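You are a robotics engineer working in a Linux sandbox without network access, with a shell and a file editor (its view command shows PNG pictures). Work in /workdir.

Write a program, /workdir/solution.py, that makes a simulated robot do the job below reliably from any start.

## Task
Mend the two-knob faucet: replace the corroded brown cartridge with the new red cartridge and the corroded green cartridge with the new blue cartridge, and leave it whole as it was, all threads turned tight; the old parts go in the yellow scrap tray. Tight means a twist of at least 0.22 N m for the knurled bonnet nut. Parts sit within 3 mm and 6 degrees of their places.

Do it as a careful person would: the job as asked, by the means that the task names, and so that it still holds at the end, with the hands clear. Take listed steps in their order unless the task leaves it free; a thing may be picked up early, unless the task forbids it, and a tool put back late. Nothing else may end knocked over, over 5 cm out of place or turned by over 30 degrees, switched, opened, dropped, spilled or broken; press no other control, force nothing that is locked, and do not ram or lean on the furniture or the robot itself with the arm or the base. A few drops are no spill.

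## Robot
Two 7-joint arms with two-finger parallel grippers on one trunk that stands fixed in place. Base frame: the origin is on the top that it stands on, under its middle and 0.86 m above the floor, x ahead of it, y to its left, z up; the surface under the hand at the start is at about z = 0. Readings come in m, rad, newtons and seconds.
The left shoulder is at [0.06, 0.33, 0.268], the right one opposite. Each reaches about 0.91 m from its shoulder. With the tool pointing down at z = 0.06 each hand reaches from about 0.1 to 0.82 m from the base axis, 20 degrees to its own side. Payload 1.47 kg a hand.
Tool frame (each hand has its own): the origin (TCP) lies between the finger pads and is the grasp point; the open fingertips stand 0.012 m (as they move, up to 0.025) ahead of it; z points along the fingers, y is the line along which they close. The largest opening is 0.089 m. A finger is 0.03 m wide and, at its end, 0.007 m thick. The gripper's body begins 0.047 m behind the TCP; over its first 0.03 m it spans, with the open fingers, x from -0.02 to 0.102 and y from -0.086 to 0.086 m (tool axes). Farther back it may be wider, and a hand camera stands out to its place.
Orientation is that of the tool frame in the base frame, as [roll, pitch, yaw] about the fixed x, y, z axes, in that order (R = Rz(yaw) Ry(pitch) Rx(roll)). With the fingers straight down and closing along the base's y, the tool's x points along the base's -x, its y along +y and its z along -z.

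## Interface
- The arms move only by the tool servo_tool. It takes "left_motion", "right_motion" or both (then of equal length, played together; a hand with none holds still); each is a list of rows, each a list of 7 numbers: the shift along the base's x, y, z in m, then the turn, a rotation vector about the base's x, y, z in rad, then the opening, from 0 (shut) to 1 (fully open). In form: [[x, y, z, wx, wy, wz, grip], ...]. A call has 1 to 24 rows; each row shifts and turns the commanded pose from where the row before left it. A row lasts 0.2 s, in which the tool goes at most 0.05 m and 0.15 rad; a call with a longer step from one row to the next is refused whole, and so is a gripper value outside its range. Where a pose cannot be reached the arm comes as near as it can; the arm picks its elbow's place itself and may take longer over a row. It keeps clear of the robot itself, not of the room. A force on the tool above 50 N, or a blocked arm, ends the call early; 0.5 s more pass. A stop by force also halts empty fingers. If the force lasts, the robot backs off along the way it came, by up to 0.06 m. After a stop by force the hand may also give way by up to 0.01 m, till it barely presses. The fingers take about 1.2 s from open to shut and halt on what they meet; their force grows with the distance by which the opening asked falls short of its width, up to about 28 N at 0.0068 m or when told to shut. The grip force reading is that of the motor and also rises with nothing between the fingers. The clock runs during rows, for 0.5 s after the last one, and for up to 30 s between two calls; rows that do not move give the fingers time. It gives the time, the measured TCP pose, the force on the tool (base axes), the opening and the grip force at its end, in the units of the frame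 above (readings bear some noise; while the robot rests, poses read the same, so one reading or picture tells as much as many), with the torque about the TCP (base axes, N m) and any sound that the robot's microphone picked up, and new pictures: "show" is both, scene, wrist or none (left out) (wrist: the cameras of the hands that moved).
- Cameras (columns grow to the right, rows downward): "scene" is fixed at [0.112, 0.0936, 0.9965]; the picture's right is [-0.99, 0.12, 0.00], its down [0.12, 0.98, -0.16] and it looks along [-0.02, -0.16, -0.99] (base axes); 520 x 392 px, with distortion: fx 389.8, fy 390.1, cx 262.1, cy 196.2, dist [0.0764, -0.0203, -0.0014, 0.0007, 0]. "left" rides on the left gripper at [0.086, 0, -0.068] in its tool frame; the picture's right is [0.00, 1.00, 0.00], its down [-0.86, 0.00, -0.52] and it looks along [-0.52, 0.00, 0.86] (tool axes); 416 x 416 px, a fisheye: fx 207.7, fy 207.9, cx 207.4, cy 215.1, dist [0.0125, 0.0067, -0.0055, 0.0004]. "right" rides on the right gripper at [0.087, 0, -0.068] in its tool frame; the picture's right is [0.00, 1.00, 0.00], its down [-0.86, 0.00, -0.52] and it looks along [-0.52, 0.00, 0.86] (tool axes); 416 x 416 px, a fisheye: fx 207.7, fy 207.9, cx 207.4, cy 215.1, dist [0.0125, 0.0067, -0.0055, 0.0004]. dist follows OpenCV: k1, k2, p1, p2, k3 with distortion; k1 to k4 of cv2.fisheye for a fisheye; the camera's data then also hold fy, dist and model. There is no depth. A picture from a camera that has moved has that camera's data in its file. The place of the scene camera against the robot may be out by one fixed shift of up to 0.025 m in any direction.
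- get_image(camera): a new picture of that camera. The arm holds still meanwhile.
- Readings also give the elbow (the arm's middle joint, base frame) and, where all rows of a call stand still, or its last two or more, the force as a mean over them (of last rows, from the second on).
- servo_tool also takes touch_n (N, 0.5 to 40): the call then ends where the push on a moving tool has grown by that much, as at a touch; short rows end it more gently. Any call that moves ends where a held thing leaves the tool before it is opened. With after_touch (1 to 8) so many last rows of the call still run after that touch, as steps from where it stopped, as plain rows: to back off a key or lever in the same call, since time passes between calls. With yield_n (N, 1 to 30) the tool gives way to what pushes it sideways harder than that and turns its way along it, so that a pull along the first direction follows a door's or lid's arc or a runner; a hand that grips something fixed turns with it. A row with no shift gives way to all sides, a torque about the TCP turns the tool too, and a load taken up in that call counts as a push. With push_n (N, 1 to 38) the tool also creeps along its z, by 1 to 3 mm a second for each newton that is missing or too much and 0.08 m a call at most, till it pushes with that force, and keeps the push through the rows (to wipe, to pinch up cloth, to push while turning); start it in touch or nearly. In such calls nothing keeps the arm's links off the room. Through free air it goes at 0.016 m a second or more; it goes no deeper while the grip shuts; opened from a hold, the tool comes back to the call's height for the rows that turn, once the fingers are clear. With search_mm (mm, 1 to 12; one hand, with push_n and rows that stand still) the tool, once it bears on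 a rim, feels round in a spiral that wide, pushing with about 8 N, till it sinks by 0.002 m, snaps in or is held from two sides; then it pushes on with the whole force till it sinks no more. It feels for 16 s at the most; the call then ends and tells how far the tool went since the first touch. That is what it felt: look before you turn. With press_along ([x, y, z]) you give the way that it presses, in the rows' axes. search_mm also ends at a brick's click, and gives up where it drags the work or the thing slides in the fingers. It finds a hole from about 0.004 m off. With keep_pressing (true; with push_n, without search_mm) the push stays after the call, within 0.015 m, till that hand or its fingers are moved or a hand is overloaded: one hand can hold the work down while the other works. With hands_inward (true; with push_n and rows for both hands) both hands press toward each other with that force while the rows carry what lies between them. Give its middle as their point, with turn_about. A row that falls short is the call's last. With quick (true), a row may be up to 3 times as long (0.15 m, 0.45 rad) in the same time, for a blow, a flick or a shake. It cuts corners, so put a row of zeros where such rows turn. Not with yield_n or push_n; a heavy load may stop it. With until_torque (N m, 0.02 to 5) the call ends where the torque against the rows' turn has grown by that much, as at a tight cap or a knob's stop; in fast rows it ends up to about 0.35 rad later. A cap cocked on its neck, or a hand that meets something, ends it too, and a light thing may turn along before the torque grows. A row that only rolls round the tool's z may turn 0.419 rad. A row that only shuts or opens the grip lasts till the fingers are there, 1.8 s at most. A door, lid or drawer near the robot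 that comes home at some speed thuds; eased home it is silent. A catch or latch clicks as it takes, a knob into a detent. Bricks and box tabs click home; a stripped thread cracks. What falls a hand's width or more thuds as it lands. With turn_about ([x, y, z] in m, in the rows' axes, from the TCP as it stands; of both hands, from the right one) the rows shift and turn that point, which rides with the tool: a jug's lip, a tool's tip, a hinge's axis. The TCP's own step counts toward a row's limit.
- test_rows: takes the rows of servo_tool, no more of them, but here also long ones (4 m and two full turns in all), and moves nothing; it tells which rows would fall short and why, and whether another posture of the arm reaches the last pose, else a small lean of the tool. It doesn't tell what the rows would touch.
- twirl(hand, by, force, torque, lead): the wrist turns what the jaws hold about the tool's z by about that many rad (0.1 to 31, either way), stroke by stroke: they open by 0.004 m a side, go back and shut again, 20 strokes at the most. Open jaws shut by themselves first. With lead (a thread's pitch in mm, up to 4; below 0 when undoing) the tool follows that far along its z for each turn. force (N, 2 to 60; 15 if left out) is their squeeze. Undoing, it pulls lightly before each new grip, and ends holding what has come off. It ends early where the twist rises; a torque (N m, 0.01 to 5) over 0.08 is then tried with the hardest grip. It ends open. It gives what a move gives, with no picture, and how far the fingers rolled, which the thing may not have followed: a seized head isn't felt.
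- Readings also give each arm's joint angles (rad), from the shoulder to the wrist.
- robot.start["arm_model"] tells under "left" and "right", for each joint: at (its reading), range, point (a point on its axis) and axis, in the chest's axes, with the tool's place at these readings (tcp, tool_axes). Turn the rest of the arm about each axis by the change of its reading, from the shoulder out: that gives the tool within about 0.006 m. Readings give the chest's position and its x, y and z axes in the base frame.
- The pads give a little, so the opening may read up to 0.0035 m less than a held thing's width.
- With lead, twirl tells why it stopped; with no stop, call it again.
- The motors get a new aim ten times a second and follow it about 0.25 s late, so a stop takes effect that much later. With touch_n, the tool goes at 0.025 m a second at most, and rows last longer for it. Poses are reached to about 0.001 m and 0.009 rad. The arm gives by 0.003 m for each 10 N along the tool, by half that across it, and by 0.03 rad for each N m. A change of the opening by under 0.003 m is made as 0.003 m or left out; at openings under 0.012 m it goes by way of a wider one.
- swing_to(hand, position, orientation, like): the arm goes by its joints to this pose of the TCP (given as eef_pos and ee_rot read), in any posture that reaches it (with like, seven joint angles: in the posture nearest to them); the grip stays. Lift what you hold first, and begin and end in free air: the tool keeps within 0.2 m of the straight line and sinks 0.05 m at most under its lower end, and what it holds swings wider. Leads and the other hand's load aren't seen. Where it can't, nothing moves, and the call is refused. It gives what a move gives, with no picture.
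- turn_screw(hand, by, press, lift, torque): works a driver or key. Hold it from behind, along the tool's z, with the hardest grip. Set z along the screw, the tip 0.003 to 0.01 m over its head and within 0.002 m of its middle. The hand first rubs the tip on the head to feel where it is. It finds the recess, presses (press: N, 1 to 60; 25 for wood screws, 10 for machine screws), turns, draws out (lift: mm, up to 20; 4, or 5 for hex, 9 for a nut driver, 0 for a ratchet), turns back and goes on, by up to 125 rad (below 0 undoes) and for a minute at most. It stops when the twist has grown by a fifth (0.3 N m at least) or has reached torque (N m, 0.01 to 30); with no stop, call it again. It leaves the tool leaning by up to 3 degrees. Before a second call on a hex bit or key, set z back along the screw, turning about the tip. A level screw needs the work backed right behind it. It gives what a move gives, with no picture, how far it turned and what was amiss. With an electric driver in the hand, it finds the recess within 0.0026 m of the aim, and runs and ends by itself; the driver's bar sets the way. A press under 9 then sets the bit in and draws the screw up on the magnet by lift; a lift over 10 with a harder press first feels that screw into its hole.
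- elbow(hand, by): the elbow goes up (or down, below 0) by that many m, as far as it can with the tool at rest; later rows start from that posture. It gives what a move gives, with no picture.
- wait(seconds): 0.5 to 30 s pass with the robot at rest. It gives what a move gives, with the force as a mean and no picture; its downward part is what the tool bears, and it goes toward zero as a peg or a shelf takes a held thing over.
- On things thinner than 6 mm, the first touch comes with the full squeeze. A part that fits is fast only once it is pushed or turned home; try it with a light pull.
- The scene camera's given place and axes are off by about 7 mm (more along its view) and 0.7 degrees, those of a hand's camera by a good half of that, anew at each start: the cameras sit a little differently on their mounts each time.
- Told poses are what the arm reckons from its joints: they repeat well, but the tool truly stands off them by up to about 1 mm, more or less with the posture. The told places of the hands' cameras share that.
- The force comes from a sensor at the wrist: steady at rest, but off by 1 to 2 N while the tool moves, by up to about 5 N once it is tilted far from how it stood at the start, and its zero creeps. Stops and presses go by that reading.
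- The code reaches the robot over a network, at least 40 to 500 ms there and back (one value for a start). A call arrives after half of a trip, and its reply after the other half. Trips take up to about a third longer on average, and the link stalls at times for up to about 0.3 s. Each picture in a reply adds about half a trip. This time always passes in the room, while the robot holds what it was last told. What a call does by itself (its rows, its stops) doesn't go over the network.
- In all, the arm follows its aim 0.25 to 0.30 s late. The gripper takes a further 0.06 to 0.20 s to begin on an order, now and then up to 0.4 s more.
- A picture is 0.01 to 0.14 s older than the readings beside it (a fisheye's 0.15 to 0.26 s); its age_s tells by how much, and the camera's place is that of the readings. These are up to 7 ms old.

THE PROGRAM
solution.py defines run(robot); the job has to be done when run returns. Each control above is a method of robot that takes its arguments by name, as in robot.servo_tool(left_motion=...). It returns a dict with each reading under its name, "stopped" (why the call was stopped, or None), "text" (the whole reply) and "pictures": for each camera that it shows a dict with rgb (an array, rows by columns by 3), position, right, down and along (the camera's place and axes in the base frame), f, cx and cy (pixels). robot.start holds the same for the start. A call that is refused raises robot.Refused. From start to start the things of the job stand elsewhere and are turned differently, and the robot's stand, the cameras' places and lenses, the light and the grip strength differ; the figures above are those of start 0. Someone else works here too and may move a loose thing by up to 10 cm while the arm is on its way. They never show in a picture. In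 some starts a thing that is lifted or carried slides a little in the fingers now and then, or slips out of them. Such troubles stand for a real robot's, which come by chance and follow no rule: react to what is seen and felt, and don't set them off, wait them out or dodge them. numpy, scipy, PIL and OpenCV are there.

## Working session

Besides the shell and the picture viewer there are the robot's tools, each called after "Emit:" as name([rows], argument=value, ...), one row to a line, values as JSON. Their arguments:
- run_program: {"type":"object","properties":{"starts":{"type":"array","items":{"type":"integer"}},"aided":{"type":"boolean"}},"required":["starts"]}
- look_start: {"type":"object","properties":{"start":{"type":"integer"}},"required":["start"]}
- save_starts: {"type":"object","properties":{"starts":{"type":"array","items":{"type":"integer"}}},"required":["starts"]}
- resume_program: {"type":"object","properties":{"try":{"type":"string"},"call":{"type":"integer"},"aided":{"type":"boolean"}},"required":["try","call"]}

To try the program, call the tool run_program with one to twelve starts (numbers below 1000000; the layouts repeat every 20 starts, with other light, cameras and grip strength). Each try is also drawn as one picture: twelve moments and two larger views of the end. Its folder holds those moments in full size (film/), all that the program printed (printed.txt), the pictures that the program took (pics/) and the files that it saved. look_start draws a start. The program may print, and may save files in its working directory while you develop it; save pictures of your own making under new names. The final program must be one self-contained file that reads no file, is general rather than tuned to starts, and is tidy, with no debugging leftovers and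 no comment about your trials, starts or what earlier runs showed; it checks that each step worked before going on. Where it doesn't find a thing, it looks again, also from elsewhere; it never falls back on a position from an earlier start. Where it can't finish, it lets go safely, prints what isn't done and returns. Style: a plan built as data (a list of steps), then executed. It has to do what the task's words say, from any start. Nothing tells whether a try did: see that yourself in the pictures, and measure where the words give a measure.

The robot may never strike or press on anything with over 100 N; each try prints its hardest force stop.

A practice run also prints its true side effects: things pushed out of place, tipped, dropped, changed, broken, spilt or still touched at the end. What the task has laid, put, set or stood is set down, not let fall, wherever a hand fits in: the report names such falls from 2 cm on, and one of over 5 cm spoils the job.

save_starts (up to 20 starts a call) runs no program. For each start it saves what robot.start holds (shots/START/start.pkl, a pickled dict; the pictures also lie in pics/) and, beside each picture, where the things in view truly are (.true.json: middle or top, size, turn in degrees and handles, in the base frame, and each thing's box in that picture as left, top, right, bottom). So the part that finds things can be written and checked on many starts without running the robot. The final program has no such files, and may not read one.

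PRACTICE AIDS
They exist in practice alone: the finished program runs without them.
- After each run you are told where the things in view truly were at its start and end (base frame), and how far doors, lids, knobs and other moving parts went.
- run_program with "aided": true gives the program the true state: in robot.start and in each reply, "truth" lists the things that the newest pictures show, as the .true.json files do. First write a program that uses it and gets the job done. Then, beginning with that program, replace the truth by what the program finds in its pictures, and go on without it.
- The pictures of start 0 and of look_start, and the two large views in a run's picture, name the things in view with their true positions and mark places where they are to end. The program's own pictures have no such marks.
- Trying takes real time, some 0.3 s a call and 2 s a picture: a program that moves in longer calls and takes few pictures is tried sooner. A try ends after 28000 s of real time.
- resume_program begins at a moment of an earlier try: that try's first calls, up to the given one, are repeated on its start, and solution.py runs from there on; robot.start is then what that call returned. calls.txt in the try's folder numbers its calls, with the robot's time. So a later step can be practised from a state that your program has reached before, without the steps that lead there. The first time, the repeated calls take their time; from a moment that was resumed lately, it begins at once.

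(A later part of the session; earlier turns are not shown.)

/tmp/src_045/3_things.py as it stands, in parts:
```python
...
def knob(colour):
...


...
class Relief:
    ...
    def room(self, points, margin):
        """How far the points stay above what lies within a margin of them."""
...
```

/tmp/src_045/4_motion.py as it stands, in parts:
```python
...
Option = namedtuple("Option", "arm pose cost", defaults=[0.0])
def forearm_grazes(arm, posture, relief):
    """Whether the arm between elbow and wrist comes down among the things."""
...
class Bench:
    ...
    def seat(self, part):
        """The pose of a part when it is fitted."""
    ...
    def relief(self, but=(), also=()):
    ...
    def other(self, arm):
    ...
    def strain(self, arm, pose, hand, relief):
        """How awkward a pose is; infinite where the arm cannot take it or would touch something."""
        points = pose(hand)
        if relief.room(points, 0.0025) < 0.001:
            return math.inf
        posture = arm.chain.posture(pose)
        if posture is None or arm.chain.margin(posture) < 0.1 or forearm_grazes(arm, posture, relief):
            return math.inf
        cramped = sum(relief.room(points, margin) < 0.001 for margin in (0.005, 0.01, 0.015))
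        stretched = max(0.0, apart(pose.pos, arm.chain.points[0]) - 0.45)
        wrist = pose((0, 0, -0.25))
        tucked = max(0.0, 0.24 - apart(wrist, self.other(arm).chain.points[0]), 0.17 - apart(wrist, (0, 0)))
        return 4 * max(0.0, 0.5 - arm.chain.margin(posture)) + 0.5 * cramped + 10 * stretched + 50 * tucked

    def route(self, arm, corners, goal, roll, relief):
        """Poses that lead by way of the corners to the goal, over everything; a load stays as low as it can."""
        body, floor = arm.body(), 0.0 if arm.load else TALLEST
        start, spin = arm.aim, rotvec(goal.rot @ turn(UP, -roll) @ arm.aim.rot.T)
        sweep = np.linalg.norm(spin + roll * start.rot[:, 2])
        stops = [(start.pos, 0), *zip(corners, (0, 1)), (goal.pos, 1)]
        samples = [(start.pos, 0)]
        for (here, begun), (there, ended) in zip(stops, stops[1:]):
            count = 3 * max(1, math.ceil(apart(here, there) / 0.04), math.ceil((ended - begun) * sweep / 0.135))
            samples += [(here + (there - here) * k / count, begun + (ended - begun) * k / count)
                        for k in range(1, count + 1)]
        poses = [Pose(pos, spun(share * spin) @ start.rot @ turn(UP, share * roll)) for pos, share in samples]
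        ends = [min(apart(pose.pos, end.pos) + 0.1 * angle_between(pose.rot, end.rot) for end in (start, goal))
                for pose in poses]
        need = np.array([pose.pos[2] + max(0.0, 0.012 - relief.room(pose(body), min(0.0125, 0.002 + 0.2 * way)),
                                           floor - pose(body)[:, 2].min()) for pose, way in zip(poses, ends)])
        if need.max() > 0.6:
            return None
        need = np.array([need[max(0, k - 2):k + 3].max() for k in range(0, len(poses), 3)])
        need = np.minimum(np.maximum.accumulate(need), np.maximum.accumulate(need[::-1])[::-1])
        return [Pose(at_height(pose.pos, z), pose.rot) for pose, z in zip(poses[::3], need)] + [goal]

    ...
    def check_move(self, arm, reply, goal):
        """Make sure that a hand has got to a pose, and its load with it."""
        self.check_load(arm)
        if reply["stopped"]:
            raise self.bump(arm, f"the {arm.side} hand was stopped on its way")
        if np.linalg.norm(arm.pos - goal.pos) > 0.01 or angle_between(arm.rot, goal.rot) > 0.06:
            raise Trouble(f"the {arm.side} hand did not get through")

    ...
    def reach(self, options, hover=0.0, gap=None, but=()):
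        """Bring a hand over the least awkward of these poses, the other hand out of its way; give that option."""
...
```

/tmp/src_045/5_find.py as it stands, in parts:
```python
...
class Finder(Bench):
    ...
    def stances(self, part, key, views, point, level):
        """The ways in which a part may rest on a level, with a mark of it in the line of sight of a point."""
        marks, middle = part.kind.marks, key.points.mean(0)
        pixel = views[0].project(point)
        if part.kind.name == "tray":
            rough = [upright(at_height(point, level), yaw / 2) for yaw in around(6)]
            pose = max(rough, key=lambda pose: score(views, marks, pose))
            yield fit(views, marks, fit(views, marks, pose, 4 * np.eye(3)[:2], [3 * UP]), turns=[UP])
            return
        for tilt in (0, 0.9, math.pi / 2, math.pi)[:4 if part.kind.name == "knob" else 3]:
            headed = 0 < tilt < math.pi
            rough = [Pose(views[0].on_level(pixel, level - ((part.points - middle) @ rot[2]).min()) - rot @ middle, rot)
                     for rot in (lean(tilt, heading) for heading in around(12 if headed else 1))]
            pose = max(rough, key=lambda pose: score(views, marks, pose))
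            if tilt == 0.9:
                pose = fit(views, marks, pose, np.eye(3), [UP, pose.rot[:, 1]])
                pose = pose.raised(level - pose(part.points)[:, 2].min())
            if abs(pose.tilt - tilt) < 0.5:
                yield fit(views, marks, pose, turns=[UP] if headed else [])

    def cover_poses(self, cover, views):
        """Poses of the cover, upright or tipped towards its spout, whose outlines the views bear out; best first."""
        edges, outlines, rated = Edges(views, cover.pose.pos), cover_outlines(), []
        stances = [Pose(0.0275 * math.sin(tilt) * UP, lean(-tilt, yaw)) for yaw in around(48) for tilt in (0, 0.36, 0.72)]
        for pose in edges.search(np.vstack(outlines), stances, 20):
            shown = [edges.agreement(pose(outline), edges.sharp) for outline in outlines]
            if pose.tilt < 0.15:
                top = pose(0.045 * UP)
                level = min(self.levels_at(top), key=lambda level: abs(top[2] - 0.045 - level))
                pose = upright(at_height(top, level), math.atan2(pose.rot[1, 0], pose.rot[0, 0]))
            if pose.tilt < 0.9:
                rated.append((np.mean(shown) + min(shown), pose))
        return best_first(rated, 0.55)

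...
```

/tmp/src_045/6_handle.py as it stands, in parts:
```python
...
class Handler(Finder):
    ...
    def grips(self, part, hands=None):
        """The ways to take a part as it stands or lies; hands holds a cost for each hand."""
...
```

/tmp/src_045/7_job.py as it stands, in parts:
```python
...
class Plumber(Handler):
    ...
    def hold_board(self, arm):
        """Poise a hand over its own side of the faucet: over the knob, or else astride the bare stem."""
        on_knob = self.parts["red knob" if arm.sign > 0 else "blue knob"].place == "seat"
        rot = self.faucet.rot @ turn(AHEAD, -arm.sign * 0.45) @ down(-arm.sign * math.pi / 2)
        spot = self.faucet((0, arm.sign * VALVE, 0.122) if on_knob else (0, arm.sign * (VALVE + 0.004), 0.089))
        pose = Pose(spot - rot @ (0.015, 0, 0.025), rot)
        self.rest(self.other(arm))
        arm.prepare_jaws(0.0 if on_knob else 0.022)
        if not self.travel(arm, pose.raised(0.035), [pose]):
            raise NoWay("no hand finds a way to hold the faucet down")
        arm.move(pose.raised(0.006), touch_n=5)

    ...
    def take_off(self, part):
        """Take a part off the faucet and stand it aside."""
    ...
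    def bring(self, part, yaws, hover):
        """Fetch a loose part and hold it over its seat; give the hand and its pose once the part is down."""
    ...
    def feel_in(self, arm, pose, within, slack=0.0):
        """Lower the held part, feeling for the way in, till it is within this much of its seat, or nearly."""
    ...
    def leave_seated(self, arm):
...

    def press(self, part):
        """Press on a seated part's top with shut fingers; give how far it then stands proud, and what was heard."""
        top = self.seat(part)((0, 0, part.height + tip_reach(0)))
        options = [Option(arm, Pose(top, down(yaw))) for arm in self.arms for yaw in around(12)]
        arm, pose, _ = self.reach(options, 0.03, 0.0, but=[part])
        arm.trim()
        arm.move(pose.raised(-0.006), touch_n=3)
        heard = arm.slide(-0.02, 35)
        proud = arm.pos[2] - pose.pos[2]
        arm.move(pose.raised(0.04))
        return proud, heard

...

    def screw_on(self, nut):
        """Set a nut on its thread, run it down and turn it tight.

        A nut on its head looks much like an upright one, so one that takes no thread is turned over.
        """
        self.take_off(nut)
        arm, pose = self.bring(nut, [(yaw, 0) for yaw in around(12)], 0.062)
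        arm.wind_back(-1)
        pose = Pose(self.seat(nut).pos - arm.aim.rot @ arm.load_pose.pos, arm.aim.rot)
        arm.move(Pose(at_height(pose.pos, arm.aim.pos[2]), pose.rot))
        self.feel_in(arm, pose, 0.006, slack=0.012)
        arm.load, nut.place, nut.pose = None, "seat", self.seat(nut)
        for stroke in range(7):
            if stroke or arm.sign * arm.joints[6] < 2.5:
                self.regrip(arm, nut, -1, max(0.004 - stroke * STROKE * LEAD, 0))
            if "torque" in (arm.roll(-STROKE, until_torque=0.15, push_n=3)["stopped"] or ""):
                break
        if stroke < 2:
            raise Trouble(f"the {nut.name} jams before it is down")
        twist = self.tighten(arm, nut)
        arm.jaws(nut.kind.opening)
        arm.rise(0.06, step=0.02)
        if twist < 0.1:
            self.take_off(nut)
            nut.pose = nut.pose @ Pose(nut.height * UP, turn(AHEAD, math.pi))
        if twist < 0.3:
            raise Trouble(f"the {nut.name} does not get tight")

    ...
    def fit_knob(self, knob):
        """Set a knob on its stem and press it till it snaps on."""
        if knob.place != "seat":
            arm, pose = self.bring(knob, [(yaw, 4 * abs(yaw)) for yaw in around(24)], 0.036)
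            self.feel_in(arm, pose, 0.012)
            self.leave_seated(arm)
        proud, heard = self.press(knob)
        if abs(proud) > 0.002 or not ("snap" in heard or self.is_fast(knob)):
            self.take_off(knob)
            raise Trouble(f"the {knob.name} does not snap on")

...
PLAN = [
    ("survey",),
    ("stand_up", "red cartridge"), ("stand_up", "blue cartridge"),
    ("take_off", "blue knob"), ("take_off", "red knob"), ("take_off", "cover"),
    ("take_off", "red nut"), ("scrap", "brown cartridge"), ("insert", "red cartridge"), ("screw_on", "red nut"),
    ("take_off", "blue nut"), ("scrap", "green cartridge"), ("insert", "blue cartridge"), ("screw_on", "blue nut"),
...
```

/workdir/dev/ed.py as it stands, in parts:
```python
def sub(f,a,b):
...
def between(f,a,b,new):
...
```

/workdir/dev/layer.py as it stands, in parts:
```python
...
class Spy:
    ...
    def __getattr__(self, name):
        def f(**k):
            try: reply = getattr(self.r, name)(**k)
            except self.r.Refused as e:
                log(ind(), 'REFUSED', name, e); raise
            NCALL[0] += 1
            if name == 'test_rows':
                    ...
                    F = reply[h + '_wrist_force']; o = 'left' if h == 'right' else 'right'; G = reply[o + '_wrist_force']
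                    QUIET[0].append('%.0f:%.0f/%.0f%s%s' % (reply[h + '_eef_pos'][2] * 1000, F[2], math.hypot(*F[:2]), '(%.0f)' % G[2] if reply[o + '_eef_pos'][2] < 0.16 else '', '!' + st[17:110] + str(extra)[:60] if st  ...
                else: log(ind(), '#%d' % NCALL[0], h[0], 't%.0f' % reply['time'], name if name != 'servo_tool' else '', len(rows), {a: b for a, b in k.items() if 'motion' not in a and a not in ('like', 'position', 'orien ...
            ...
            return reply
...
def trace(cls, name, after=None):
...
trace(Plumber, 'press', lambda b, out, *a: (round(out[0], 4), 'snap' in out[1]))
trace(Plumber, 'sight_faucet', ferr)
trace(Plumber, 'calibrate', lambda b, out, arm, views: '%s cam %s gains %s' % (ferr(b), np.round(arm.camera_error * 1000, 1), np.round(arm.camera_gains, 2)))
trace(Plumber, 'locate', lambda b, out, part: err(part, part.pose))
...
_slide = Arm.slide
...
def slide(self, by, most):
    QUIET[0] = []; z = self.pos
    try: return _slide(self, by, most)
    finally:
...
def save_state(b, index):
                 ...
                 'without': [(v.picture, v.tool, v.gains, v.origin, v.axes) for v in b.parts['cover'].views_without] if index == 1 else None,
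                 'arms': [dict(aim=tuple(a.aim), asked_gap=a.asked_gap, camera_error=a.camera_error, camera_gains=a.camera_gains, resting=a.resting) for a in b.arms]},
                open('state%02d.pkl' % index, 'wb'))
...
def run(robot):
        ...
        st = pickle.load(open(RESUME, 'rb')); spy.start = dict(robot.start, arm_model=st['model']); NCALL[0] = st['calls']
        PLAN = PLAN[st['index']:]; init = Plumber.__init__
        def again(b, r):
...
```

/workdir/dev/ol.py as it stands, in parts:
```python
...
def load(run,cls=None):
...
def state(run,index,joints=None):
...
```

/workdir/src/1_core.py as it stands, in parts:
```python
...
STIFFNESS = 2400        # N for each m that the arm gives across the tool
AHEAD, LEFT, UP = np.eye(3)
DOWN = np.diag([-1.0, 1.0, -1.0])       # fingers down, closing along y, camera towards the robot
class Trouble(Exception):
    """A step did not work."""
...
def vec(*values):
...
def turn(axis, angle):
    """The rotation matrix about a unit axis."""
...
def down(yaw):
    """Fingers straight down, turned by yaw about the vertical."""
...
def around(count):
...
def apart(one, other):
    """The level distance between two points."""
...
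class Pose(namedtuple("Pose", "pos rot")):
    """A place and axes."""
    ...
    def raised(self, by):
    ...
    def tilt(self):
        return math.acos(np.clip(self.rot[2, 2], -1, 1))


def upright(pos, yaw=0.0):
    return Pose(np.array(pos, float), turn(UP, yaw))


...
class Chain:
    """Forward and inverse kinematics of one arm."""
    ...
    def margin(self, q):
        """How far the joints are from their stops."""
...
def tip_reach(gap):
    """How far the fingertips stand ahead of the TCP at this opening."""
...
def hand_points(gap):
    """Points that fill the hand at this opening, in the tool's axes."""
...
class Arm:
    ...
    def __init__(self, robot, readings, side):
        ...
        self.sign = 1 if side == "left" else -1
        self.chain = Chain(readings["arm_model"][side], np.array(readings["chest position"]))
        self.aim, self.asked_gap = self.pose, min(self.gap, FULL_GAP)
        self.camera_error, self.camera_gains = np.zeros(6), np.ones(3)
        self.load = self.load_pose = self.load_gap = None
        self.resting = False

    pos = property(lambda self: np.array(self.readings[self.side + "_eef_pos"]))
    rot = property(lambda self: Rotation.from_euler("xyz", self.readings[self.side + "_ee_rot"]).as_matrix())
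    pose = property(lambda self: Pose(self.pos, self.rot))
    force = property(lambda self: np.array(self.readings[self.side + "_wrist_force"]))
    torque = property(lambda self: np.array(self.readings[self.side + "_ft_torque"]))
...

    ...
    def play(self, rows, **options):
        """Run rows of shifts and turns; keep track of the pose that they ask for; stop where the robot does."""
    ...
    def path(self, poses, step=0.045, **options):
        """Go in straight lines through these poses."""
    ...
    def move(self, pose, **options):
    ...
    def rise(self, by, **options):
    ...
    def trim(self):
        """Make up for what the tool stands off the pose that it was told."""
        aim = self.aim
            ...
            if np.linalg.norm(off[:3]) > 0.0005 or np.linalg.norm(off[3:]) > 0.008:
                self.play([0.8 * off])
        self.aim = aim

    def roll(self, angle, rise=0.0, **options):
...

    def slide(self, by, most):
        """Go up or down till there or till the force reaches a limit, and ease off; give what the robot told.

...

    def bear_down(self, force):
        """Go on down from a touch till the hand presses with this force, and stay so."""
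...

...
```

View /workdir/dev/m.png

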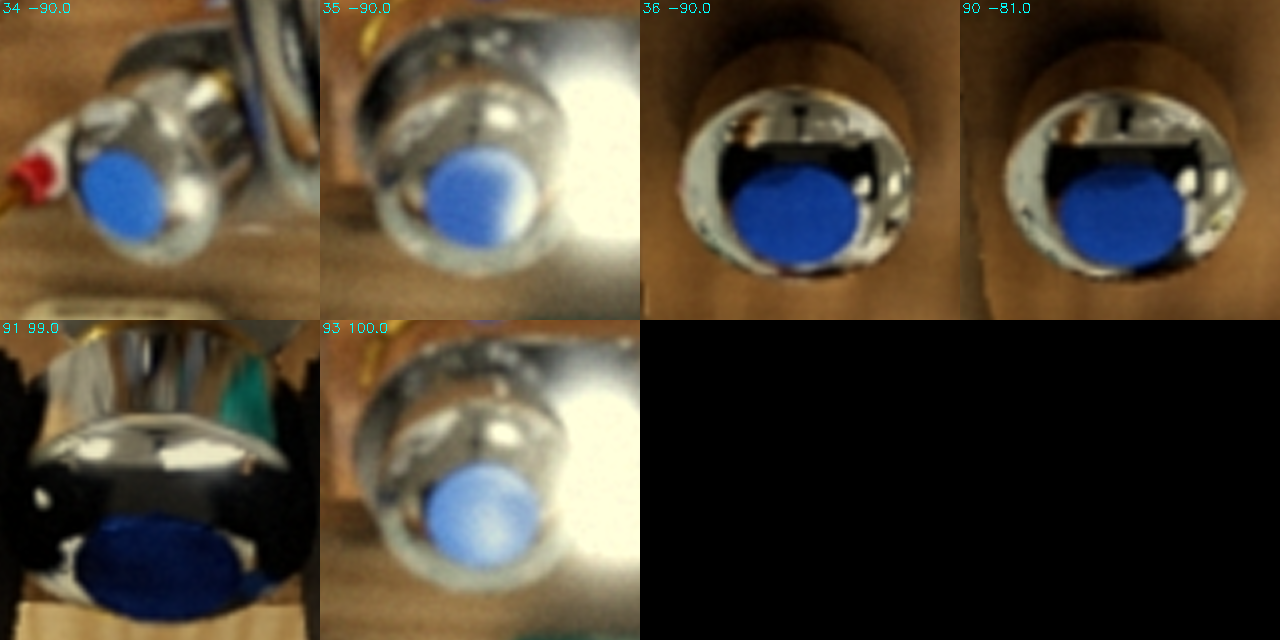

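```bash
cd /workdir; cat dev/ed.py; cat > /tmp/e.py <<'E'
exec(open('/workdir/dev/ed.py').read())
sub('1_core.py','''        self.chain = Chain(readings["arm_model"][side], np.array(readings["chest position"]))
''','''        self.chain = Chain(readings["arm_model"][side], np.array(readings["chest position"]))
        self.sag = 0.0          # how much lower the fingertips truly are than the readings say
        self.dead_ends = []     # places that the hand did not get through to
''')
sub('1_core.py','''np.array(self.readings[self.side + "_eef_pos"]))''','''self.readings[self.side + "_eef_pos"] - self.sag * UP)''')
between('1_core.py','    def slide(self, by, most):','    def bear_down','''    def slide(self, by, most, axis=None):
        """Go up or down till there or till the force reaches a limit, and ease off; give what the robot told.

        The arm turns a load along the tool into one across it, which would cock a part in its bore.
        So it goes in short steps, and at each it both gives way to the sides and steers back towards the axis.
        """
        goal, axis, told = self.pos[2] + by, self.pos if axis is None else axis, ""
        for _ in range(60):
            resistance = -np.sign(by) * self.force[2]
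            if resistance > most or (goal - self.pos[2]) * by <= 0:
                break
            across = self.force / STIFFNESS + 0.6 * (axis - self.pos)
            step = math.copysign(0.0025 if resistance < 25 else 0.0012, by)
            told += self.play([vec(*across[:2], step, 0, 0, 0)])["text"]
        if np.linalg.norm(self.force) > 3:
            self.move(self.pose, step=0.004)
        return told

''')
between('4_motion.py','        points = pose(hand)\n        if relief.room(points, 0.0025)','    def route','''        points = pose(hand)
        elbow_room = np.linalg.norm((points - self.other(arm).chain.points[0])[:, :2], axis=1).min()
        if elbow_room < 0.15 or relief.room(points, 0.0025) < 0.001:
            return math.inf
        posture = arm.chain.posture(pose)
        if posture is None or arm.chain.margin(posture) < 0.1 or forearm_grazes(arm, posture, relief):
            return math.inf
        cramped = sum(relief.room(points, margin) < 0.001 for margin in (0.005, 0.01, 0.015))
        stretched = max(0.0, apart(pose.pos, arm.chain.points[0]) - 0.45)
        tucked = max(0.0, 0.21 - elbow_room, 0.17 - apart(pose((0, 0, -0.25)), (0, 0)))
        balked = sum(apart(pose.pos, end) < 0.1 for end in arm.dead_ends)
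        return (4 * max(0.0, 0.5 - arm.chain.margin(posture)) + 0.5 * cramped + 10 * stretched + 50 * tucked
                + 5 * balked)

''')
sub('4_motion.py','''            raise Trouble(f"the {arm.side} hand did not get through")''','''            arm.dead_ends.append(goal.pos)
            raise Trouble(f"the {arm.side} hand did not get through")''')
between('7_job.py','    def press(self, part):','    def screw_on','''    def touch_top(self, part, arms):
        """Touch a seated part's top with shut fingers; give the hand, and its pose if the part sat home."""
        top = self.seat(part)((0, 0, part.height + tip_reach(0)))
        options = [Option(arm, Pose(top, down(yaw))) for arm in arms for yaw in around(12)]
        arm, pose, _ = self.reach(options, 0.03, 0.0, but=[part])
        arm.trim()
        if not arm.move(pose.raised(-0.008), touch_n=3)["stopped"]:
            raise Trouble(f"the top of the {part.name} is not felt")
        return arm, pose

    def gauge(self, knob):
        """Let the hand on a knob's side feel, on the knob's top, how high its fingertips truly are."""
        arm, pose = self.touch_top(knob, [self.arms[knob.side > 0]])
        if abs(arm.pos[2] - pose.pos[2]) > 0.007:
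            raise Trouble(f"the {knob.name} is not as high as it should be")
        arm.sag += arm.pos[2] - pose.pos[2]
        arm.aim = arm.pose
        arm.rise(0.04)

    def press(self, part):
        """Press on a seated part's top; give how far it then stands proud, and what was heard."""
        arm, pose = self.touch_top(part, self.arms)
        heard = arm.slide(-0.02, 35)
        proud = arm.pos[2] - pose.pos[2]
        arm.move(pose.raised(0.04))
        return proud, heard

    def insert(self, new):
        """Put a new cartridge into its valve and press it home."""
        if new.place != "seat":
            arm, pose = self.bring(new, [(yaw, 0) for yaw in around(12)], 0.04)
            self.feel_in(arm, pose, 0.023)
            arm.slide(pose.pos[2] - 0.002 - arm.pos[2], 28, axis=pose.pos)
            self.leave_seated(arm)
        if abs(self.press(new)[0]) > 0.0025:
            self.take_off(new)
            raise Trouble(f"the {new.name} does not sit home")

''')
sub('7_job.py','''    ("survey",),
''','''    ("survey",), ("gauge", "blue knob"), ("gauge", "red knob"),
''')
sub('7_job.py','if abs(proud) > 0.002 or not','if abs(proud) > 0.0025 or not')
sub('5_find.py','''            headed = 0 < tilt < math.pi
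''','''            headed = 0 < tilt < math.pi
            headings = around(12) if headed else [part.pose.yaw if part.pose else 0.0]
''')
sub('5_find.py','for heading in around(12 if headed else 1))]','for heading in headings)]')
sub('5_find.py','math.atan2(pose.rot[1, 0], pose.rot[0, 0]))','pose.yaw)')
sub('1_core.py','''        return math.acos(np.clip(self.rot[2, 2], -1, 1))
''','''        return math.acos(np.clip(self.rot[2, 2], -1, 1))

    @property
    def yaw(self):
        return math.atan2(self.rot[1, 0], self.rot[0, 0])
''')
E
python3 /tmp/e.py
python3 - <<'E'
import re
p='/workdir/dev/layer.py'; s=open(p).read()
s=s.replace("def slide(self, by, most):","def slide(self, by, most, axis=None):").replace("_slide(self, by, most)","_slide(self, by, most, axis)")
s=s.replace("trace(Plumber, 'sight_faucet', ferr)","trace(Plumber, 'sight_faucet', ferr)\ntrace(Plumber, 'gauge', lambda b, out, *a: [round(x.sag, 4) for x in b.arms])")
s=s.replace("resting=a.resting)","resting=a.resting, sag=a.sag)")
s=s.replace("PLAN = PLAN[st['index']:];","PLAN = PLAN[st['index'] + globals().get('SHIFT', 0):];")
s=s.replace("'%.0f:%.0f/%.0f%s%s' % (reply[h + '_eef_pos'][2] * 1000, F[2], math.hypot(*F[:2]),","'%.0f:%.0f/%.0f%s%s' % (reply[h + '_eef_pos'][2] * 1000, F[2], math.hypot(*F[:2]),")
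open(p,'w').write(s)
E
grep "=====" runs/045_start81/log.txt runs/045_start87/log.txt | grep -E "insert"; dev/build.sh "RESUME='/workdir/runs/045_start81/state08.pkl'" SHIFT=2 UNTIL=11; W=200 dev/L 045_start81 "insert', 'red" | head -60
```

```text
def sub(f,a,b):
    f='/workdir/src/'+f; s=open(f).read(); assert s.count(a)==1,(f,s.count(a),a); open(f,'w').write(s.replace(a,b))
def between(f,a,b,new):
    f='/workdir/src/'+f; s=open(f).read(); assert s.count(a)==1,(f,s.count(a),a); i=s.index(a); j=s.index(b,i+1) if b else len(s); open(f,'w').write(s[:i]+new+s[j:])
runs/045_start81/log.txt:===== ('insert', 'red cartridge') calls 565 t 703.9 real 09:19:34
runs/045_start81/log.txt:===== ('insert', 'blue cartridge') calls 1243 t 1523.2 real 09:40:07
runs/045_start87/log.txt:===== ('insert', 'red cartridge') calls 618 t 886.8 real 09:23:44
runs/045_start87/log.txt:===== ('insert', 'blue cartridge') calls 873 t 1251.3 real 09:32:31
1956 solution.py
===== ('insert', 'red cartridge') calls 565 t 703.9 real 09:19:34
> insert red cartridge
  > bring red cartridge 
    > stand_up red cartridge
      > park red cartridge
    > sight_faucet 
       #566 l t709 swing_to 1 [0.3554 0.128 0.1902] j0.6 -0.3 -0.0 2.5 -0.0 1.0 -2.5 OFF 0.02 F [1.5, -0.8, 0.4] Tz -0.02 g 0.0308 
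       #568 l t710 1 [0.3554 0.1282 0.1899] j7 -2.54 F [1.3, -0.4, 0.6] Tz -0.02 g 0.0308 
       view 53 
       #571 l t712 swing_to 1 [0.3559 0.0076 0.19 ] j0.7 -0.1 0.1 2.2 0.0 1.0 -2.3 OFF 0.12 F [1.5, -0.7, 0.1] Tz -0.01 g 0.0308 
       #573 l t713 1 [0.3569 0.0084 0.19 ] j7 -2.32 F [1.2, -0.9, 0.3] Tz -0.01 g 0.0308 
       view 54 
    < sight_faucet [0.3368 0.0683 0. ] yaw 0.000 ERR [0.8 -1.7] ty -90.0
    > pick red cartridge 
      > take_up red cartridge 
         REFUSED swing_to it found no way there; nothing moved
         REFUSED swing_to it found no way there; nothing moved
         #577 l t716 1 [0.3568 0.009 0.2352] j7 -2.33 F [1.3, -0.4, 0.6] Tz -0.02 g 0.0308 
         REFUSED swing_to it found no way there; nothing moved
         GLIDE left [0.3568 0.009 0.2352] -> [0.1858 -0.2001 0.1005]
         #579 l t718 8 [0.1894 -0.1954 0.1547] j1.1 0.3 0.3 1.9 -0.1 1.0 -1.8 F [1.2, -0.7, 0.1] Tz -0.02 g 0.0308 ['left hand out of reach, approached as far as the arm can: row 8 (row 8: the arm wou
         #580 l t720 2 {'touch_n': 8} [0.1877 -0.1973 0.1319] j7 -1.74 F [1.2, -1.0, 0.6] Tz -0.01 g 0.0308 ['left hand out of reach, approached as far as the arm can: row 1 (row 1: the arm would meet
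         TROUBLE the left hand did not get through
       TROUBLE the left hand did not get through
     TROUBLE the left hand did not get through
   TROUBLE the left hand did not get through
> back_off 
   #581 l t721 3 [0.1878 -0.1973 0.1322] j7 -1.74 F [1.4, -1.0, 0.7] Tz -0.01 g 0.0308 ['left hand out of reach, approached as far as the arm can: row 1 (row 1: the arm would meet the other arm; short
> insert red cartridge
  > bring red cartridge 
    > stand_up red cartridge
      > park red cartridge
    > sight_faucet 
         test: left hand FS: row 1 (row 1: the arm would meet the other arm; short by 0.02 m and 0.0 rad; noposture; it does with the tool turned by [-0.262, 0.0,
       #583 l t723 swing_to 1 [0.3564 0.1292 0.1899] j0.6 -0.3 -0.0 2.5 -0.0 1.0 -2.5 OFF 0.01 F [1.3, -0.8, 0.1] Tz -0.02 g 0.0308 
       #585 l t724 1 [0.3563 0.1273 0.1897] j7 -2.54 F [1.3, -0.6, 0.3] Tz -0.01 g 0.0888 
       view 55 
       #588 l t727 swing_to 1 [0.3566 0.0091 0.1899] j0.7 -0.1 0.1 2.2 0.0 1.0 -2.3 OFF 0.13 F [1.4, -0.5, 0.7] Tz -0.01 g 0.0888 
       #590 l t729 1 [0.357 0.0081 0.1898] j7 -2.33 F [1.3, -0.6, 0.5] Tz -0.01 g 0.0888 
       view 56 
    < sight_faucet [0.3368 0.0682 0. ] yaw -0.000 ERR [0.8 -1.8] ty -90.0
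    > pick red cartridge 
      > take_up red cartridge 
         #593 l t732 1 [0.3568 0.0068 0.1899] j7 -2.32 F [1.1, -0.8, 0.3] Tz -0.01 g 0.0305 
         REFUSED swing_to it found no way there; nothing moved
         REFUSED swing_to it found no way there; nothing moved
         #595 l t733 1 [0.357 0.0077 0.2354] j7 -2.33 F [1.1, -0.7, 0.5] Tz -0.02 g 0.0305 
         REFUSED swing_to it found no way there; nothing moved
         GLIDE left [0.357 0.0077 0.2354] -> [0.1858 -0.2001 0.1005]
         #597 l t736 8 [0.1897 -0.1965 0.1545] j1.1 0.3 0.3 1.9 -0.1 1.0 -1.7 F [1.2, -0.5, 0.3] Tz -0.02 g 0.0305 ['left hand out of reach, approached as far as the arm can: row 8 (row 8: the arm wou
         #598 l t738 2 {'touch_n': 8} [0.1858 -0.1998 0.1001] j7 -1.71 F [1.4, -0.7, 0.7] Tz -0.01 g 0.0305 
        > confirm left red cartridge
           view 57 
        < confirm (True, 'q 0.69', '[0.185 -0.201 0.03] tilt 0 ERR [-0.5 -1. 0.] tt 0 ty -44.0')
        > lower_around left red cartridge 
           #601 l t740 1 [0.1848 -0.2005 0.1005] j7 -1.71 F [1.5, -0.5, 0.4] Tz -0.01 g 0.0305 
           #602 l t741 1 [0.1844 -0.202 0.1006] j7 -1.71 F [1.2, -0.4, 0.8] Tz -0.01 g 0.0305 
           #603 l t742 1 [0.185 -0.2004 0.1004] j7 -1.71 F [1.3, -0.4, 0.7] Tz -0.02 g 0.0305 
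           #604 l t744 2 {'touch_n': 5} [0.1845 -0.2007 0.0553] j7 -1.68 F [1.5, -0.5, 0.5] Tz -0.01 g 0.0305 
         #605 l t746 1 [0.1845 -0.2007 0.0553] j7 -1.68 F [1.3, -0.7, 0.6] Tz -0.01 g 0.0148 
```

```bash
cd /workdir; cat > /tmp/e.py <<'E'
exec(open('/workdir/dev/ed.py').read())
sub('1_core.py','''        self.dead_ends = []''','''        self.tare = np.zeros(3)
        self.dead_ends = []''')
sub('1_core.py','''np.array(self.readings[self.side + "_wrist_force"]))''','''self.readings[self.side + "_wrist_force"] - self.tare)''')
sub('1_core.py','''        """Make up for what the tool stands off the pose that it was told."""''','''        """In free air, make up for what the tool stands off the pose that it was told, and zero the force."""''')
sub('1_core.py','''                self.play([0.8 * off])
        self.aim = aim
''','''                self.play([0.8 * off])
        self.aim, self.tare = aim, self.tare + self.force
''')
sub('7_job.py','''        arm.move(pose.raised(0.006), touch_n=5)''','''        arm.trim()
        arm.move(pose.raised(0.006), touch_n=5)''')
E
python3 /tmp/e.py;  dev/build.sh "RESUME='/workdir/runs/045_start81/state08.pkl'" SHIFT=2 UNTIL=11
```

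```text
1958 solution.py
```

Emit:
resume_program(try="045_start81", call=565, aided=true)

```text
start 81: the program ran to its end; ended at 966 s after 239 calls; force stops 1, the hardest at 50 N; side effects: none; picture: runs/046_start81/film.png
truly, at the start (base frame, m): new red cartridge middle [0.185, -0.2, 0.03], turned -44.0 degrees; new blue cartridge middle [0.147, -0.135, 0.01], turned 90.0 degrees; chrome spout cover middle [0.301, 0.07, 0.096], turned -90.0 degrees; red faucet knob middle [0.335, 0.121, 0.106], turned -90.0 degrees; blue faucet knob middle [0.335, 0.019, 0.106], turned -90.0 degrees; scrap top [0.345, 0.278, 0.016], turned -90.0 degrees; yellow scrap tray middle [0.345, 0.278, 0.023], turned -90.0 degrees; shaker start key middle [0.46, 0.115, 0.035], slid to -0.0 (shut 0.0, open 0.003); charger switch middle [0.515, 0.29, 0.027], turned to -0.0 degrees (shut 0.0, open 50.0); shaker cradle middle [0.505, 0.098, 0.049], turned to -0.0 degrees (shut 0.0, open 8.0); brush washer key middle [0.46, -0.07, 0.038], slid to -0.0 (shut 0.0, open 0.003); faucet body middle [0.335, 0.07, 0.045], turned -90.0 degrees; battery charger middle [0.543, 0.25, 0.024], turned -90.0 degrees; rechargeable battery middle [0.536, 0.054, 0.058], turned 0.0 degrees; polish shaker middle [0.498, 0.09, 0.03], turned -90.0 degrees; brush washer middle [0.513, -0.09, 0.073], turned -90.0 degrees
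truly, at the end (base frame, m): new red cartridge middle [0.185, -0.2, 0.03], turned -44.0 degrees; new blue cartridge middle [0.234, -0.01, 0.042], turned -57.0 degrees; chrome spout cover middle [0.112, -0.082, 0.052], turned -90.0 degrees; knurled bonnet nut middle [0.263, 0.018, 0.021], turned 21.0 degrees; knurled bonnet nut middle [0.336, 0.019, 0.075], turned -90.0 degrees; red faucet knob middle [0.231, 0.15, 0.028], turned -60.0 degrees; blue faucet knob middle [0.337, -0.1, 0.028], turned -90.0 degrees; corroded brown cartridge middle [0.355, 0.253, 0.046], turned -85.0 degrees; corroded green cartridge middle [0.337, 0.019, 0.082], turned -90.0 degrees; scrap top [0.346, 0.278, 0.016], turned -90.0 degrees; gel nail swatch middle [0.272, 0.53, 0.004], turned 0.0 degrees; beaker middle [0.26, -0.42, 0.043], turned 0.0 degrees; gel nail swatch middle [0.272, 0.47, 0.004], turned 0.0 degrees; nail lamp timer key middle [0.498, 0.488, 0.086], slid to -0.0 (shut 0.0, open 0.003); gel nail swatch middle [0.272, 0.41, 0.004], turned 0.0 degrees; flosser wand middle [0.471, -0.44, 0.126], turned -90.0 degrees
truly, parts that move: shaker start key slides from 0 (shut) to 3 (open) mm: -0 at the start, -0 to -0 on the way, -0 at the end; charger switch turns from 0 (shut) to 50 (open) degrees: -0 at the start, -0 to -0 on the way, -0 at the end; shaker cradle turns from 0 (shut) to 8 (open) degrees: -0 at the start, -0 to -0 on the way, -0 at the end; brush washer key slides from 0 (shut) to 3 (open) mm: -0 at the start, -0 to -0 on the way, -0 at the end; flosser switch turns from 0 (shut) to 50 (open) degrees: -0 at the start, -0 to -0 on the way, -0 at the end; nail lamp timer key slides from 0 (shut) to 3 (open) mm: -0 at the start, -0 to -0 on the way, -0 at the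 end; wax warmer dial turns from 0 (shut) to 200 (open) degrees: 0 at the start, 0 to 0 on the way, 0 at the end; wax warmer lid turns from 0 (shut) to 105 (open) degrees: -0 at the start, -0 to -0 on the way, -0 at the end
insert red cartridge: no hand gets at the red cartridge
insert red cartridge: no hand gets at the red cartridge
insert red cartridge: no hand gets at the red cartridge
insert red cartridge: no hand gets at the red cartridge
insert red cartridge: no hand gets at the red cartridge
insert red cartridge: no hand gets at the red cartridge
insert red cartridge: no hand gets at the red cartridge
Not done: insert red cartridge
```

```bash
cd /workdir; W=240 dev/L 046_start81 | head -50; cat > /tmp/a.py <<'E'
exec(open('/workdir/dev/ol.py').read())
b=state('045_start81',8)
p=b.parts['red cartridge']; print(p.pose.pos)
rel=b.relief([p]); hand=hand_points(0.031)
for o in b.grips(p):
    q=o.arm.chain.posture(o.pose)
    print(o.arm.side,np.round(o.pose.rot[:,0],2),'room %.3f'%rel.room(o.pose(hand),0.0025),q if q is None else np.round(q,2),'%.2f'%b.strain(o.arm,o.pose,hand,rel))
E
python3 /tmp/a.py
```

```text
===== ('insert', 'red cartridge') calls 565 t 701.3 real 21:35:53
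> insert red cartridge
  > bring red cartridge 
    > stand_up red cartridge
      > park red cartridge
    > sight_faucet 
       #566 l t704 swing_to 1 [0.3552 0.1278 0.1899] j0.6 -0.3 -0.0 2.5 -0.0 1.0 -2.5 OFF 0.04 F [1.4, -0.6, 0.7] Tz -0.01 g 0.0308 
       #568 l t705 1 [0.356 0.1286 0.1897] j7 -2.53 F [0.9, -0.5, 0.4] Tz -0.02 g 0.0308 
       view 1 
       #571 l t708 swing_to 1 [0.3567 0.0086 0.1899] j0.7 -0.1 0.1 2.2 0.0 1.0 -2.3 OFF 0.10 F [1.3, -0.4, 0.4] Tz -0.02 g 0.0308 
       #573 l t709 1 [0.3567 0.0086 0.1899] j7 -2.32 F [1.4, -0.7, 0.6] Tz -0.02 g 0.0308 
       view 2 
    < sight_faucet [0.3371 0.0683 0. ] yaw -0.004 ERR [1.1 -1.7] ty -90.0
    > pick red cartridge 
      > take_up red cartridge 
         TROUBLE no hand gets at the red cartridge
      > take_up cover
         #576 l t713 swing_to 1 [0.1361 -0.0819 0.1634] j1.4 -0.1 0.0 2.3 0.0 0.9 -1.8 OFF 0.04 F [1.2, -0.6, 0.4] Tz -0.02 g 0.0308 
         #578 l t715 1 {'touch_n': 8} [0.135 -0.0816 0.1355] j7 -1.75 F [1.2, -0.5, 0.3] Tz -0.01 g 0.0448 
        > confirm left cover
           view 3 
        < confirm (True, 'q 0.59', '[0.113 -0.082 0.052] tilt 0 ERR [0.7 -1. -0.] tt 0 ty -90.0')
        > lower_around left cover 
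           #581 l t717 1 [0.135 -0.0817 0.1357] j7 -1.75 F [1.3, -0.5, 0.5] Tz -0.01 g 0.0448 
           #582 l t719 1 {'touch_n': 5} [0.1346 -0.0817 0.0909] j7 -1.75 F [1.1, -0.9, 0.6] Tz -0.01 g 0.0448 
         #583 l t722 1 [0.1341 -0.0821 0.0911] j7 -1.74 F [1.8, -0.1, 0.8] Tz -0.02 g 0.0207 
         #584 l t723 3 [0.1339 -0.0821 0.1106] j7 -1.75 F [1.2, -0.7, -2.4] Tz -0.02 g 0.0207 
      > park cover
         #586 l t724 3 [0.1324 -0.0813 0.1159] j7 -1.75 F [1.0, -0.9, -2.0] Tz -0.02 g 0.0207 
        > set_down left 
           #587 l t726 3 {'touch_n': 2.5} [0.1325 -0.0811 0.0911] j7 -1.75 F [0.9, -0.5, -1.4] Tz -0.02 g 0.0207 TOUCH 
           #588 l t727 1 [0.1325 -0.0811 0.0911] j7 -1.75 F [1.2, -0.9, 0.8] Tz -0.02 g 0.0456 
           #589 l t729 3 [0.1327 -0.0816 0.1363] j7 -1.76 F [1.3, -0.7, 0.3] Tz -0.02 g 0.0456 
        > confirm left cover
           view 4 
        < confirm (True, 'q 0.59', '[0.111 -0.082 0.052] tilt 0 ERR [0.5 -0.6 -0.] tt 0 ty -90.0')
      > take_up red cartridge 
         TROUBLE no hand gets at the red cartridge
      > take_up red nut
         #593 l t732 1 [0.1326 -0.0807 0.1622] j7 -1.76 F [1.3, -0.7, 0.4] Tz -0.02 g 0.0524 
         #594 l t734 swing_to 1 [0.3092 -0.169 0.163] j1.1 0.3 -0.0 1.8 0.0 1.0 -2.3 OFF 0.00 F [0.9, -0.5, 0.4] Tz -0.02 g 0.0524 
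         #596 l t739 2 {'touch_n': 8} [0.312 -0.17 0.0833] j7 -2.31 F [1.2, -0.6, 0.8] Tz -0.02 g 0.0524 
        > confirm left red nut
           view 5 
        < confirm (True, 'q 0.89', '[0.31 -0.17 0.021] tilt 0 ERR [-0.8 -1.1 -0.5] tt 0 ty -9.0')
        > lower_around left red nut 
           #599 l t741 1 [0.311 -0.1705 0.0833] j7 -2.31 F [1.1, -0.5, 0.7] Tz -0.02 g 0.0524 
           #600 l t741 1 [0.3112 -0.1708 0.0843] j7 -2.31 F [1.1, -0.5, 0.6] Tz -0.02 g 0.0524 
           #601 l t742 1 [0.3095 -0.1704 0.0843] j7 -2.30 F [1.0, -0.7, 0.5] Tz -0.01 g 0.0524 
           #602 l t745 2 {'touch_n': 5} [0.3099 -0.1696 0.0395] j7 -2.30 F [1.2, -0.4, 0.5] Tz -0.01 g 0.0524 
[ 0.1858 -0.2001  0.    ]
right [-1. -0.  0.] room 0.019 None inf
right [-0.97 -0.26  0.  ] room 0.019 None inf
right [-0.87 -0.5   0.  ] room 0.019 None inf
right [-0.71 -0.71  0.  ] room 0.019 None inf
right [-0.5  -0.87  0.  ] room 0.019 None inf
right [-0.26 -0.97  0.  ] room 0.004 None inf
right [ 0. -1.  0.] room 0.004 None inf
right [ 0.26 -0.97  0.  ] room 0.004 None inf
right [ 0.5  -0.87  0.  ] room 0.004 None inf
right [ 0.71 -0.71  0.  ] room 0.004 None inf
right [ 0.87 -0.5   0.  ] room 0.004 None inf
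right [ 0.97 -0.26  0.  ] room 0.004 None inf
right [1. 0. 0.] room 0.019 None inf
right [0.97 0.26 0.  ] room 0.019 None inf
right [0.87 0.5  0.  ] room 0.019 None inf
right [0.71 0.71 0.  ] room 0.019 None inf
right [0.5  0.87 0.  ] room 0.019 None inf
right [0.26 0.97 0.  ] room 0.004 None inf
right [-0.  1.  0.] room 0.004 None inf
right [-0.26  0.97  0.  ] room 0.004 None inf
right [-0.5   0.87  0.  ] room 0.004 None inf
right [-0.71  0.71  0.  ] room 0.004 None inf
right [-0.87  0.5   0.  ] room 0.004 None inf
right [-0.97  0.26  0.  ] room 0.004 None inf
left [-1. -0.  0.] room 0.019 [ 1.34  0.48 -0.    1.93 -0.    0.74 -1.8 ] inf
left [-0.97 -0.26  0.  ] room 0.019 [ 1.34  0.48 -0.    1.93 -0.    0.74 -1.54] inf
left [-0.87 -0.5   0.  ] room 0.019 [ 1.34  0.48 -0.    1.93 -0.    0.74 -1.28] inf
left [-0.71 -0.71  0.  ] room 0.019 [ 1.34  0.48 -0.    1.93 -0.    0.74 -1.02] inf
left [-0.5  -0.87  0.  ] room 0.019 [ 1.34  0.48 -0.    1.93 -0.    0.74 -0.76] inf
left [-0.26 -0.97  0.  ] room 0.004 [ 1.34  0.48 -0.    1.93 -0.    0.74 -0.49] inf
left [ 0. -1.  0.] room 0.004 [ 1.34  0.48  0.    1.93 -0.    0.74 -0.23] inf
left [ 0.26 -0.97  0.  ] room 0.004 [ 1.34  0.48  0.    1.93 -0.    0.74  0.03] inf
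left [ 0.5  -0.87  0.  ] room 0.004 [ 1.34  0.48  0.    1.93 -0.    0.74  0.29] inf
left [ 0.71 -0.71  0.  ] room 0.004 [ 1.34  0.48  0.    1.93 -0.    0.74  0.55] inf
left [ 0.87 -0.5   0.  ] room 0.004 [ 1.34  0.48  0.    1.93 -0.    0.74  0.81] inf
left [ 0.97 -0.26  0.  ] room 0.004 [ 1.34  0.48  0.    1.93 -0.    0.74  1.08] inf
left [1. 0. 0.] room 0.019 [ 1.34  0.48  0.    1.93 -0.    0.74  1.34] inf
left [0.97 0.26 0.  ] room 0.019 [ 1.34  0.48  0.    1.93 -0.    0.74  1.6 ] inf
left [0.87 0.5  0.  ] room 0.019 [ 1.34  0.48  0.    1.93 -0.    0.74  1.86] inf
left [0.71 0.71 0.  ] room 0.019 [ 1.34  0.48  0.    1.93 -0.    0.74  2.12] inf
left [0.5  0.87 0.  ] room 0.019 [ 1.34  0.48  0.    1.93 -0.    0.74  2.39] inf
left [0.26 0.97 0.  ] room 0.004 [ 1.34  0.48 -0.    1.93 -0.    0.74  2.65] inf
left [-0.  1.  0.] room 0.004 [ 1.34  0.48 -0.    1.93 -0.    0.74  2.91] inf
left [-0.26  0.97  0.  ] room 0.004 None inf
left [-0.5   0.87  0.  ] room 0.004 [ 1.34  0.48 -0.    1.93 -0.    0.74 -2.85] inf
left [-0.71  0.71  0.  ] room 0.004 [ 1.34  0.48 -0.    1.93 -0.    0.74 -2.59] inf
left [-0.87  0.5   0.  ] room 0.004 [ 1.34  0.48 -0.    1.93 -0.    0.74 -2.33] inf
left [-0.97  0.26  0.  ] room 0.004 [ 1.34  0.48 -0.    1.93 -0.    0.74 -2.07] inf
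```

```bash
cd /workdir; cat > /tmp/a.py <<'E'
exec(open('/workdir/dev/ol.py').read())
for n in range(20):
    T={}
    for f in glob.glob(f'/workdir/shots/{n}/pics/*.true.json')+glob.glob(f'/workdir/shots/{n}/*.true.json'):
        J=json.load(open(f)); J=J if isinstance(J,list) else J.get('things',J)
        for t in J: T[t['name']]=t
    for r in glob.glob('/workdir/runs/0[34]*_start*'):
        if int(r.split('start')[-1])%20==n and os.path.exists(r+'/v020.pkl') and os.path.exists(r+'/state00.pkl'):
            for i in range(1,21):
                for t in pickle.load(open(f'{r}/v{i:03d}.pkl','rb'))['truth'] or []: T.setdefault(t['name'],t)
            break
    print(n,[(k[4:7],T[k]['centre'],T[k].get('tilt'),T[k].get('yaw'),'d%.3f'%apart(T[k]['centre'],(0.06,-0.33))) for k in ('new red cartridge','new blue cartridge') if k in T], T.get('faucet body',{}).get('centre'))
b=state('045_start81',8); c=b.arms[0].chain; print(c.low,c.high)
for z in (0.03,0.055,0.1,0.17):
    for tilt in (0,0.2,0.4,0.6):
        ok=[r for r in np.arange(0.05,0.3,0.005) if (lambda q: q is not None and c.margin(q)>=0.1)(c.posture(Pose(vec(0.06+r*0.707,-0.33+r*0.707,z),turn(UP,math.pi/4)@turn(LEFT,tilt)@DOWN)))]
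        print(z,tilt,ok[0] if ok else None)
E
python3 /tmp/a.py
```

```text
0 [('red', [0.096, -0.238, 0.01], 90, -89.0, 'd0.099'), ('blu', [0.134, -0.143, 0.03], 0, 150.0, 'd0.201')] [0.285, 0.02, 0.045]
1 [('red', [0.185, -0.2, 0.03], 0, -44.0, 'd0.180'), ('blu', [0.147, -0.135, 0.01], 90, 90.0, 'd0.214')] [0.335, 0.07, 0.045]
2 [('red', [0.223, -0.198, 0.042], 0, 151.0, 'd0.210'), ('blu', [0.13, -0.163, 0.03], 0, 102.0, 'd0.181')] [0.285, 0.07, 0.045]
3 [('red', [0.378, -0.005, 0.042], 0, 17.0, 'd0.455'), ('blu', [0.183, 0.038, 0.03], 0, 153.0, 'd0.388')] [0.335, 0.12, 0.045]
4 [('red', [0.423, -0.151, 0.026], 50, -87.0, 'd0.405'), ('blu', [0.149, -0.223, 0.01], 90, -89.0, 'd0.139')] [0.335, -0.03, 0.045]
5 [('red', [0.243, -0.296, 0.01], 90, 8.0, 'd0.186'), ('blu', [0.22, -0.14, 0.042], 0, -144.0, 'd0.248')] [0.285, 0.02, 0.045]
6 [('red', [0.266, -0.179, 0.042], 0, 45.0, 'd0.255'), ('blu', [0.342, -0.227, 0.042], 0, -171.0, 'd0.300')] [0.335, -0.03, 0.045]
7 [('red', [0.1, -0.076, 0.01], 90, 86.0, 'd0.257'), ('blu', [0.372, -0.193, 0.026], 51, 107.0, 'd0.341')] [0.285, -0.08, 0.045]
8 [('red', [0.27, -0.218, 0.042], 0, 121.0, 'd0.238'), ('blu', [0.307, -0.145, 0.042], 0, 18.0, 'd0.309')] [0.335, -0.03, 0.045]
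9 [('red', [0.21, 0.012, 0.042], 0, 24.0, 'd0.373'), ('blu', [0.155, -0.059, 0.01], 90, -94.0, 'd0.287')] [0.335, 0.02, 0.045]
10 [('red', [0.185, 0.026, 0.03], 0, -158.0, 'd0.377'), ('blu', [0.297, 0.001, 0.042], 0, -91.0, 'd0.407')] [0.335, 0.12, 0.045]
11 [('red', [0.223, -0.162, 0.042], 0, 10.0, 'd0.234'), ('blu', [0.297, -0.147, 0.042], 0, -152.0, 'd0.299')] [0.335, -0.03, 0.045]
12 [('red', [0.152, -0.081, 0.01], 90, 89.0, 'd0.265'), ('blu', [0.268, -0.113, 0.042], 0, 142.0, 'd0.301')] [0.335, 0.02, 0.045]
13 [('red', [0.306, -0.247, 0.042], 0, -84.0, 'd0.260'), ('blu', [0.199, -0.141, 0.042], 0, 99.0, 'd0.235')] [0.335, -0.03, 0.045]
14 [('red', [0.341, -0.051, 0.042], 0, 24.0, 'd0.396'), ('blu', [0.279, -0.176, 0.042], 0, -36.0, 'd0.268')] [0.285, -0.03, 0.045]
15 [('red', [0.265, -0.215, 0.042], 0, 146.0, 'd0.235'), ('blu', [0.227, -0.163, 0.042], 0, 18.0, 'd0.236')] [0.335, -0.03, 0.045]
16 [('red', [0.098, -0.141, 0.01], 90, -91.0, 'd0.193'), ('blu', [0.247, -0.102, 0.042], 0, -78.0, 'd0.295')] [0.285, 0.07, 0.045]
17 [('red', [0.134, -0.009, 0.03], 0, 24.0, 'd0.329'), ('blu', [0.307, -0.136, 0.042], 0, -127.0, 'd0.314')] None
18 [('red', [0.132, -0.112, 0.03], 0, 80.0, 'd0.230'), ('blu', [0.334, -0.144, 0.042], 0, 7.0, 'd0.331')] [0.285, -0.03, 0.045]
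19 [('red', [0.232, -0.183, 0.042], 0, 150.0, 'd0.226'), ('blu', [0.356, -0.031, 0.03], 0, -156.0, 'd0.421')] [0.285, 0.02, 0.045]
[-3.0543 -2.0246 -3.0543 -0.0524 -3.0543 -1.6581 -3.0543] [3.0543 2.0595 3.0543 3.1591 3.0543 3.1067 3.0543]
0.03 0 None
0.03 0.2 None
0.03 0.4 None
0.03 0.6 None
0.055 0 None
0.055 0.2 None
0.055 0.4 None
0.055 0.6 None
0.1 0 None
0.1 0.2 None
0.1 0.4 None
0.1 0.6 None
0.17 0 None
0.17 0.2 None
0.17 0.4 None
0.17 0.6 None
```

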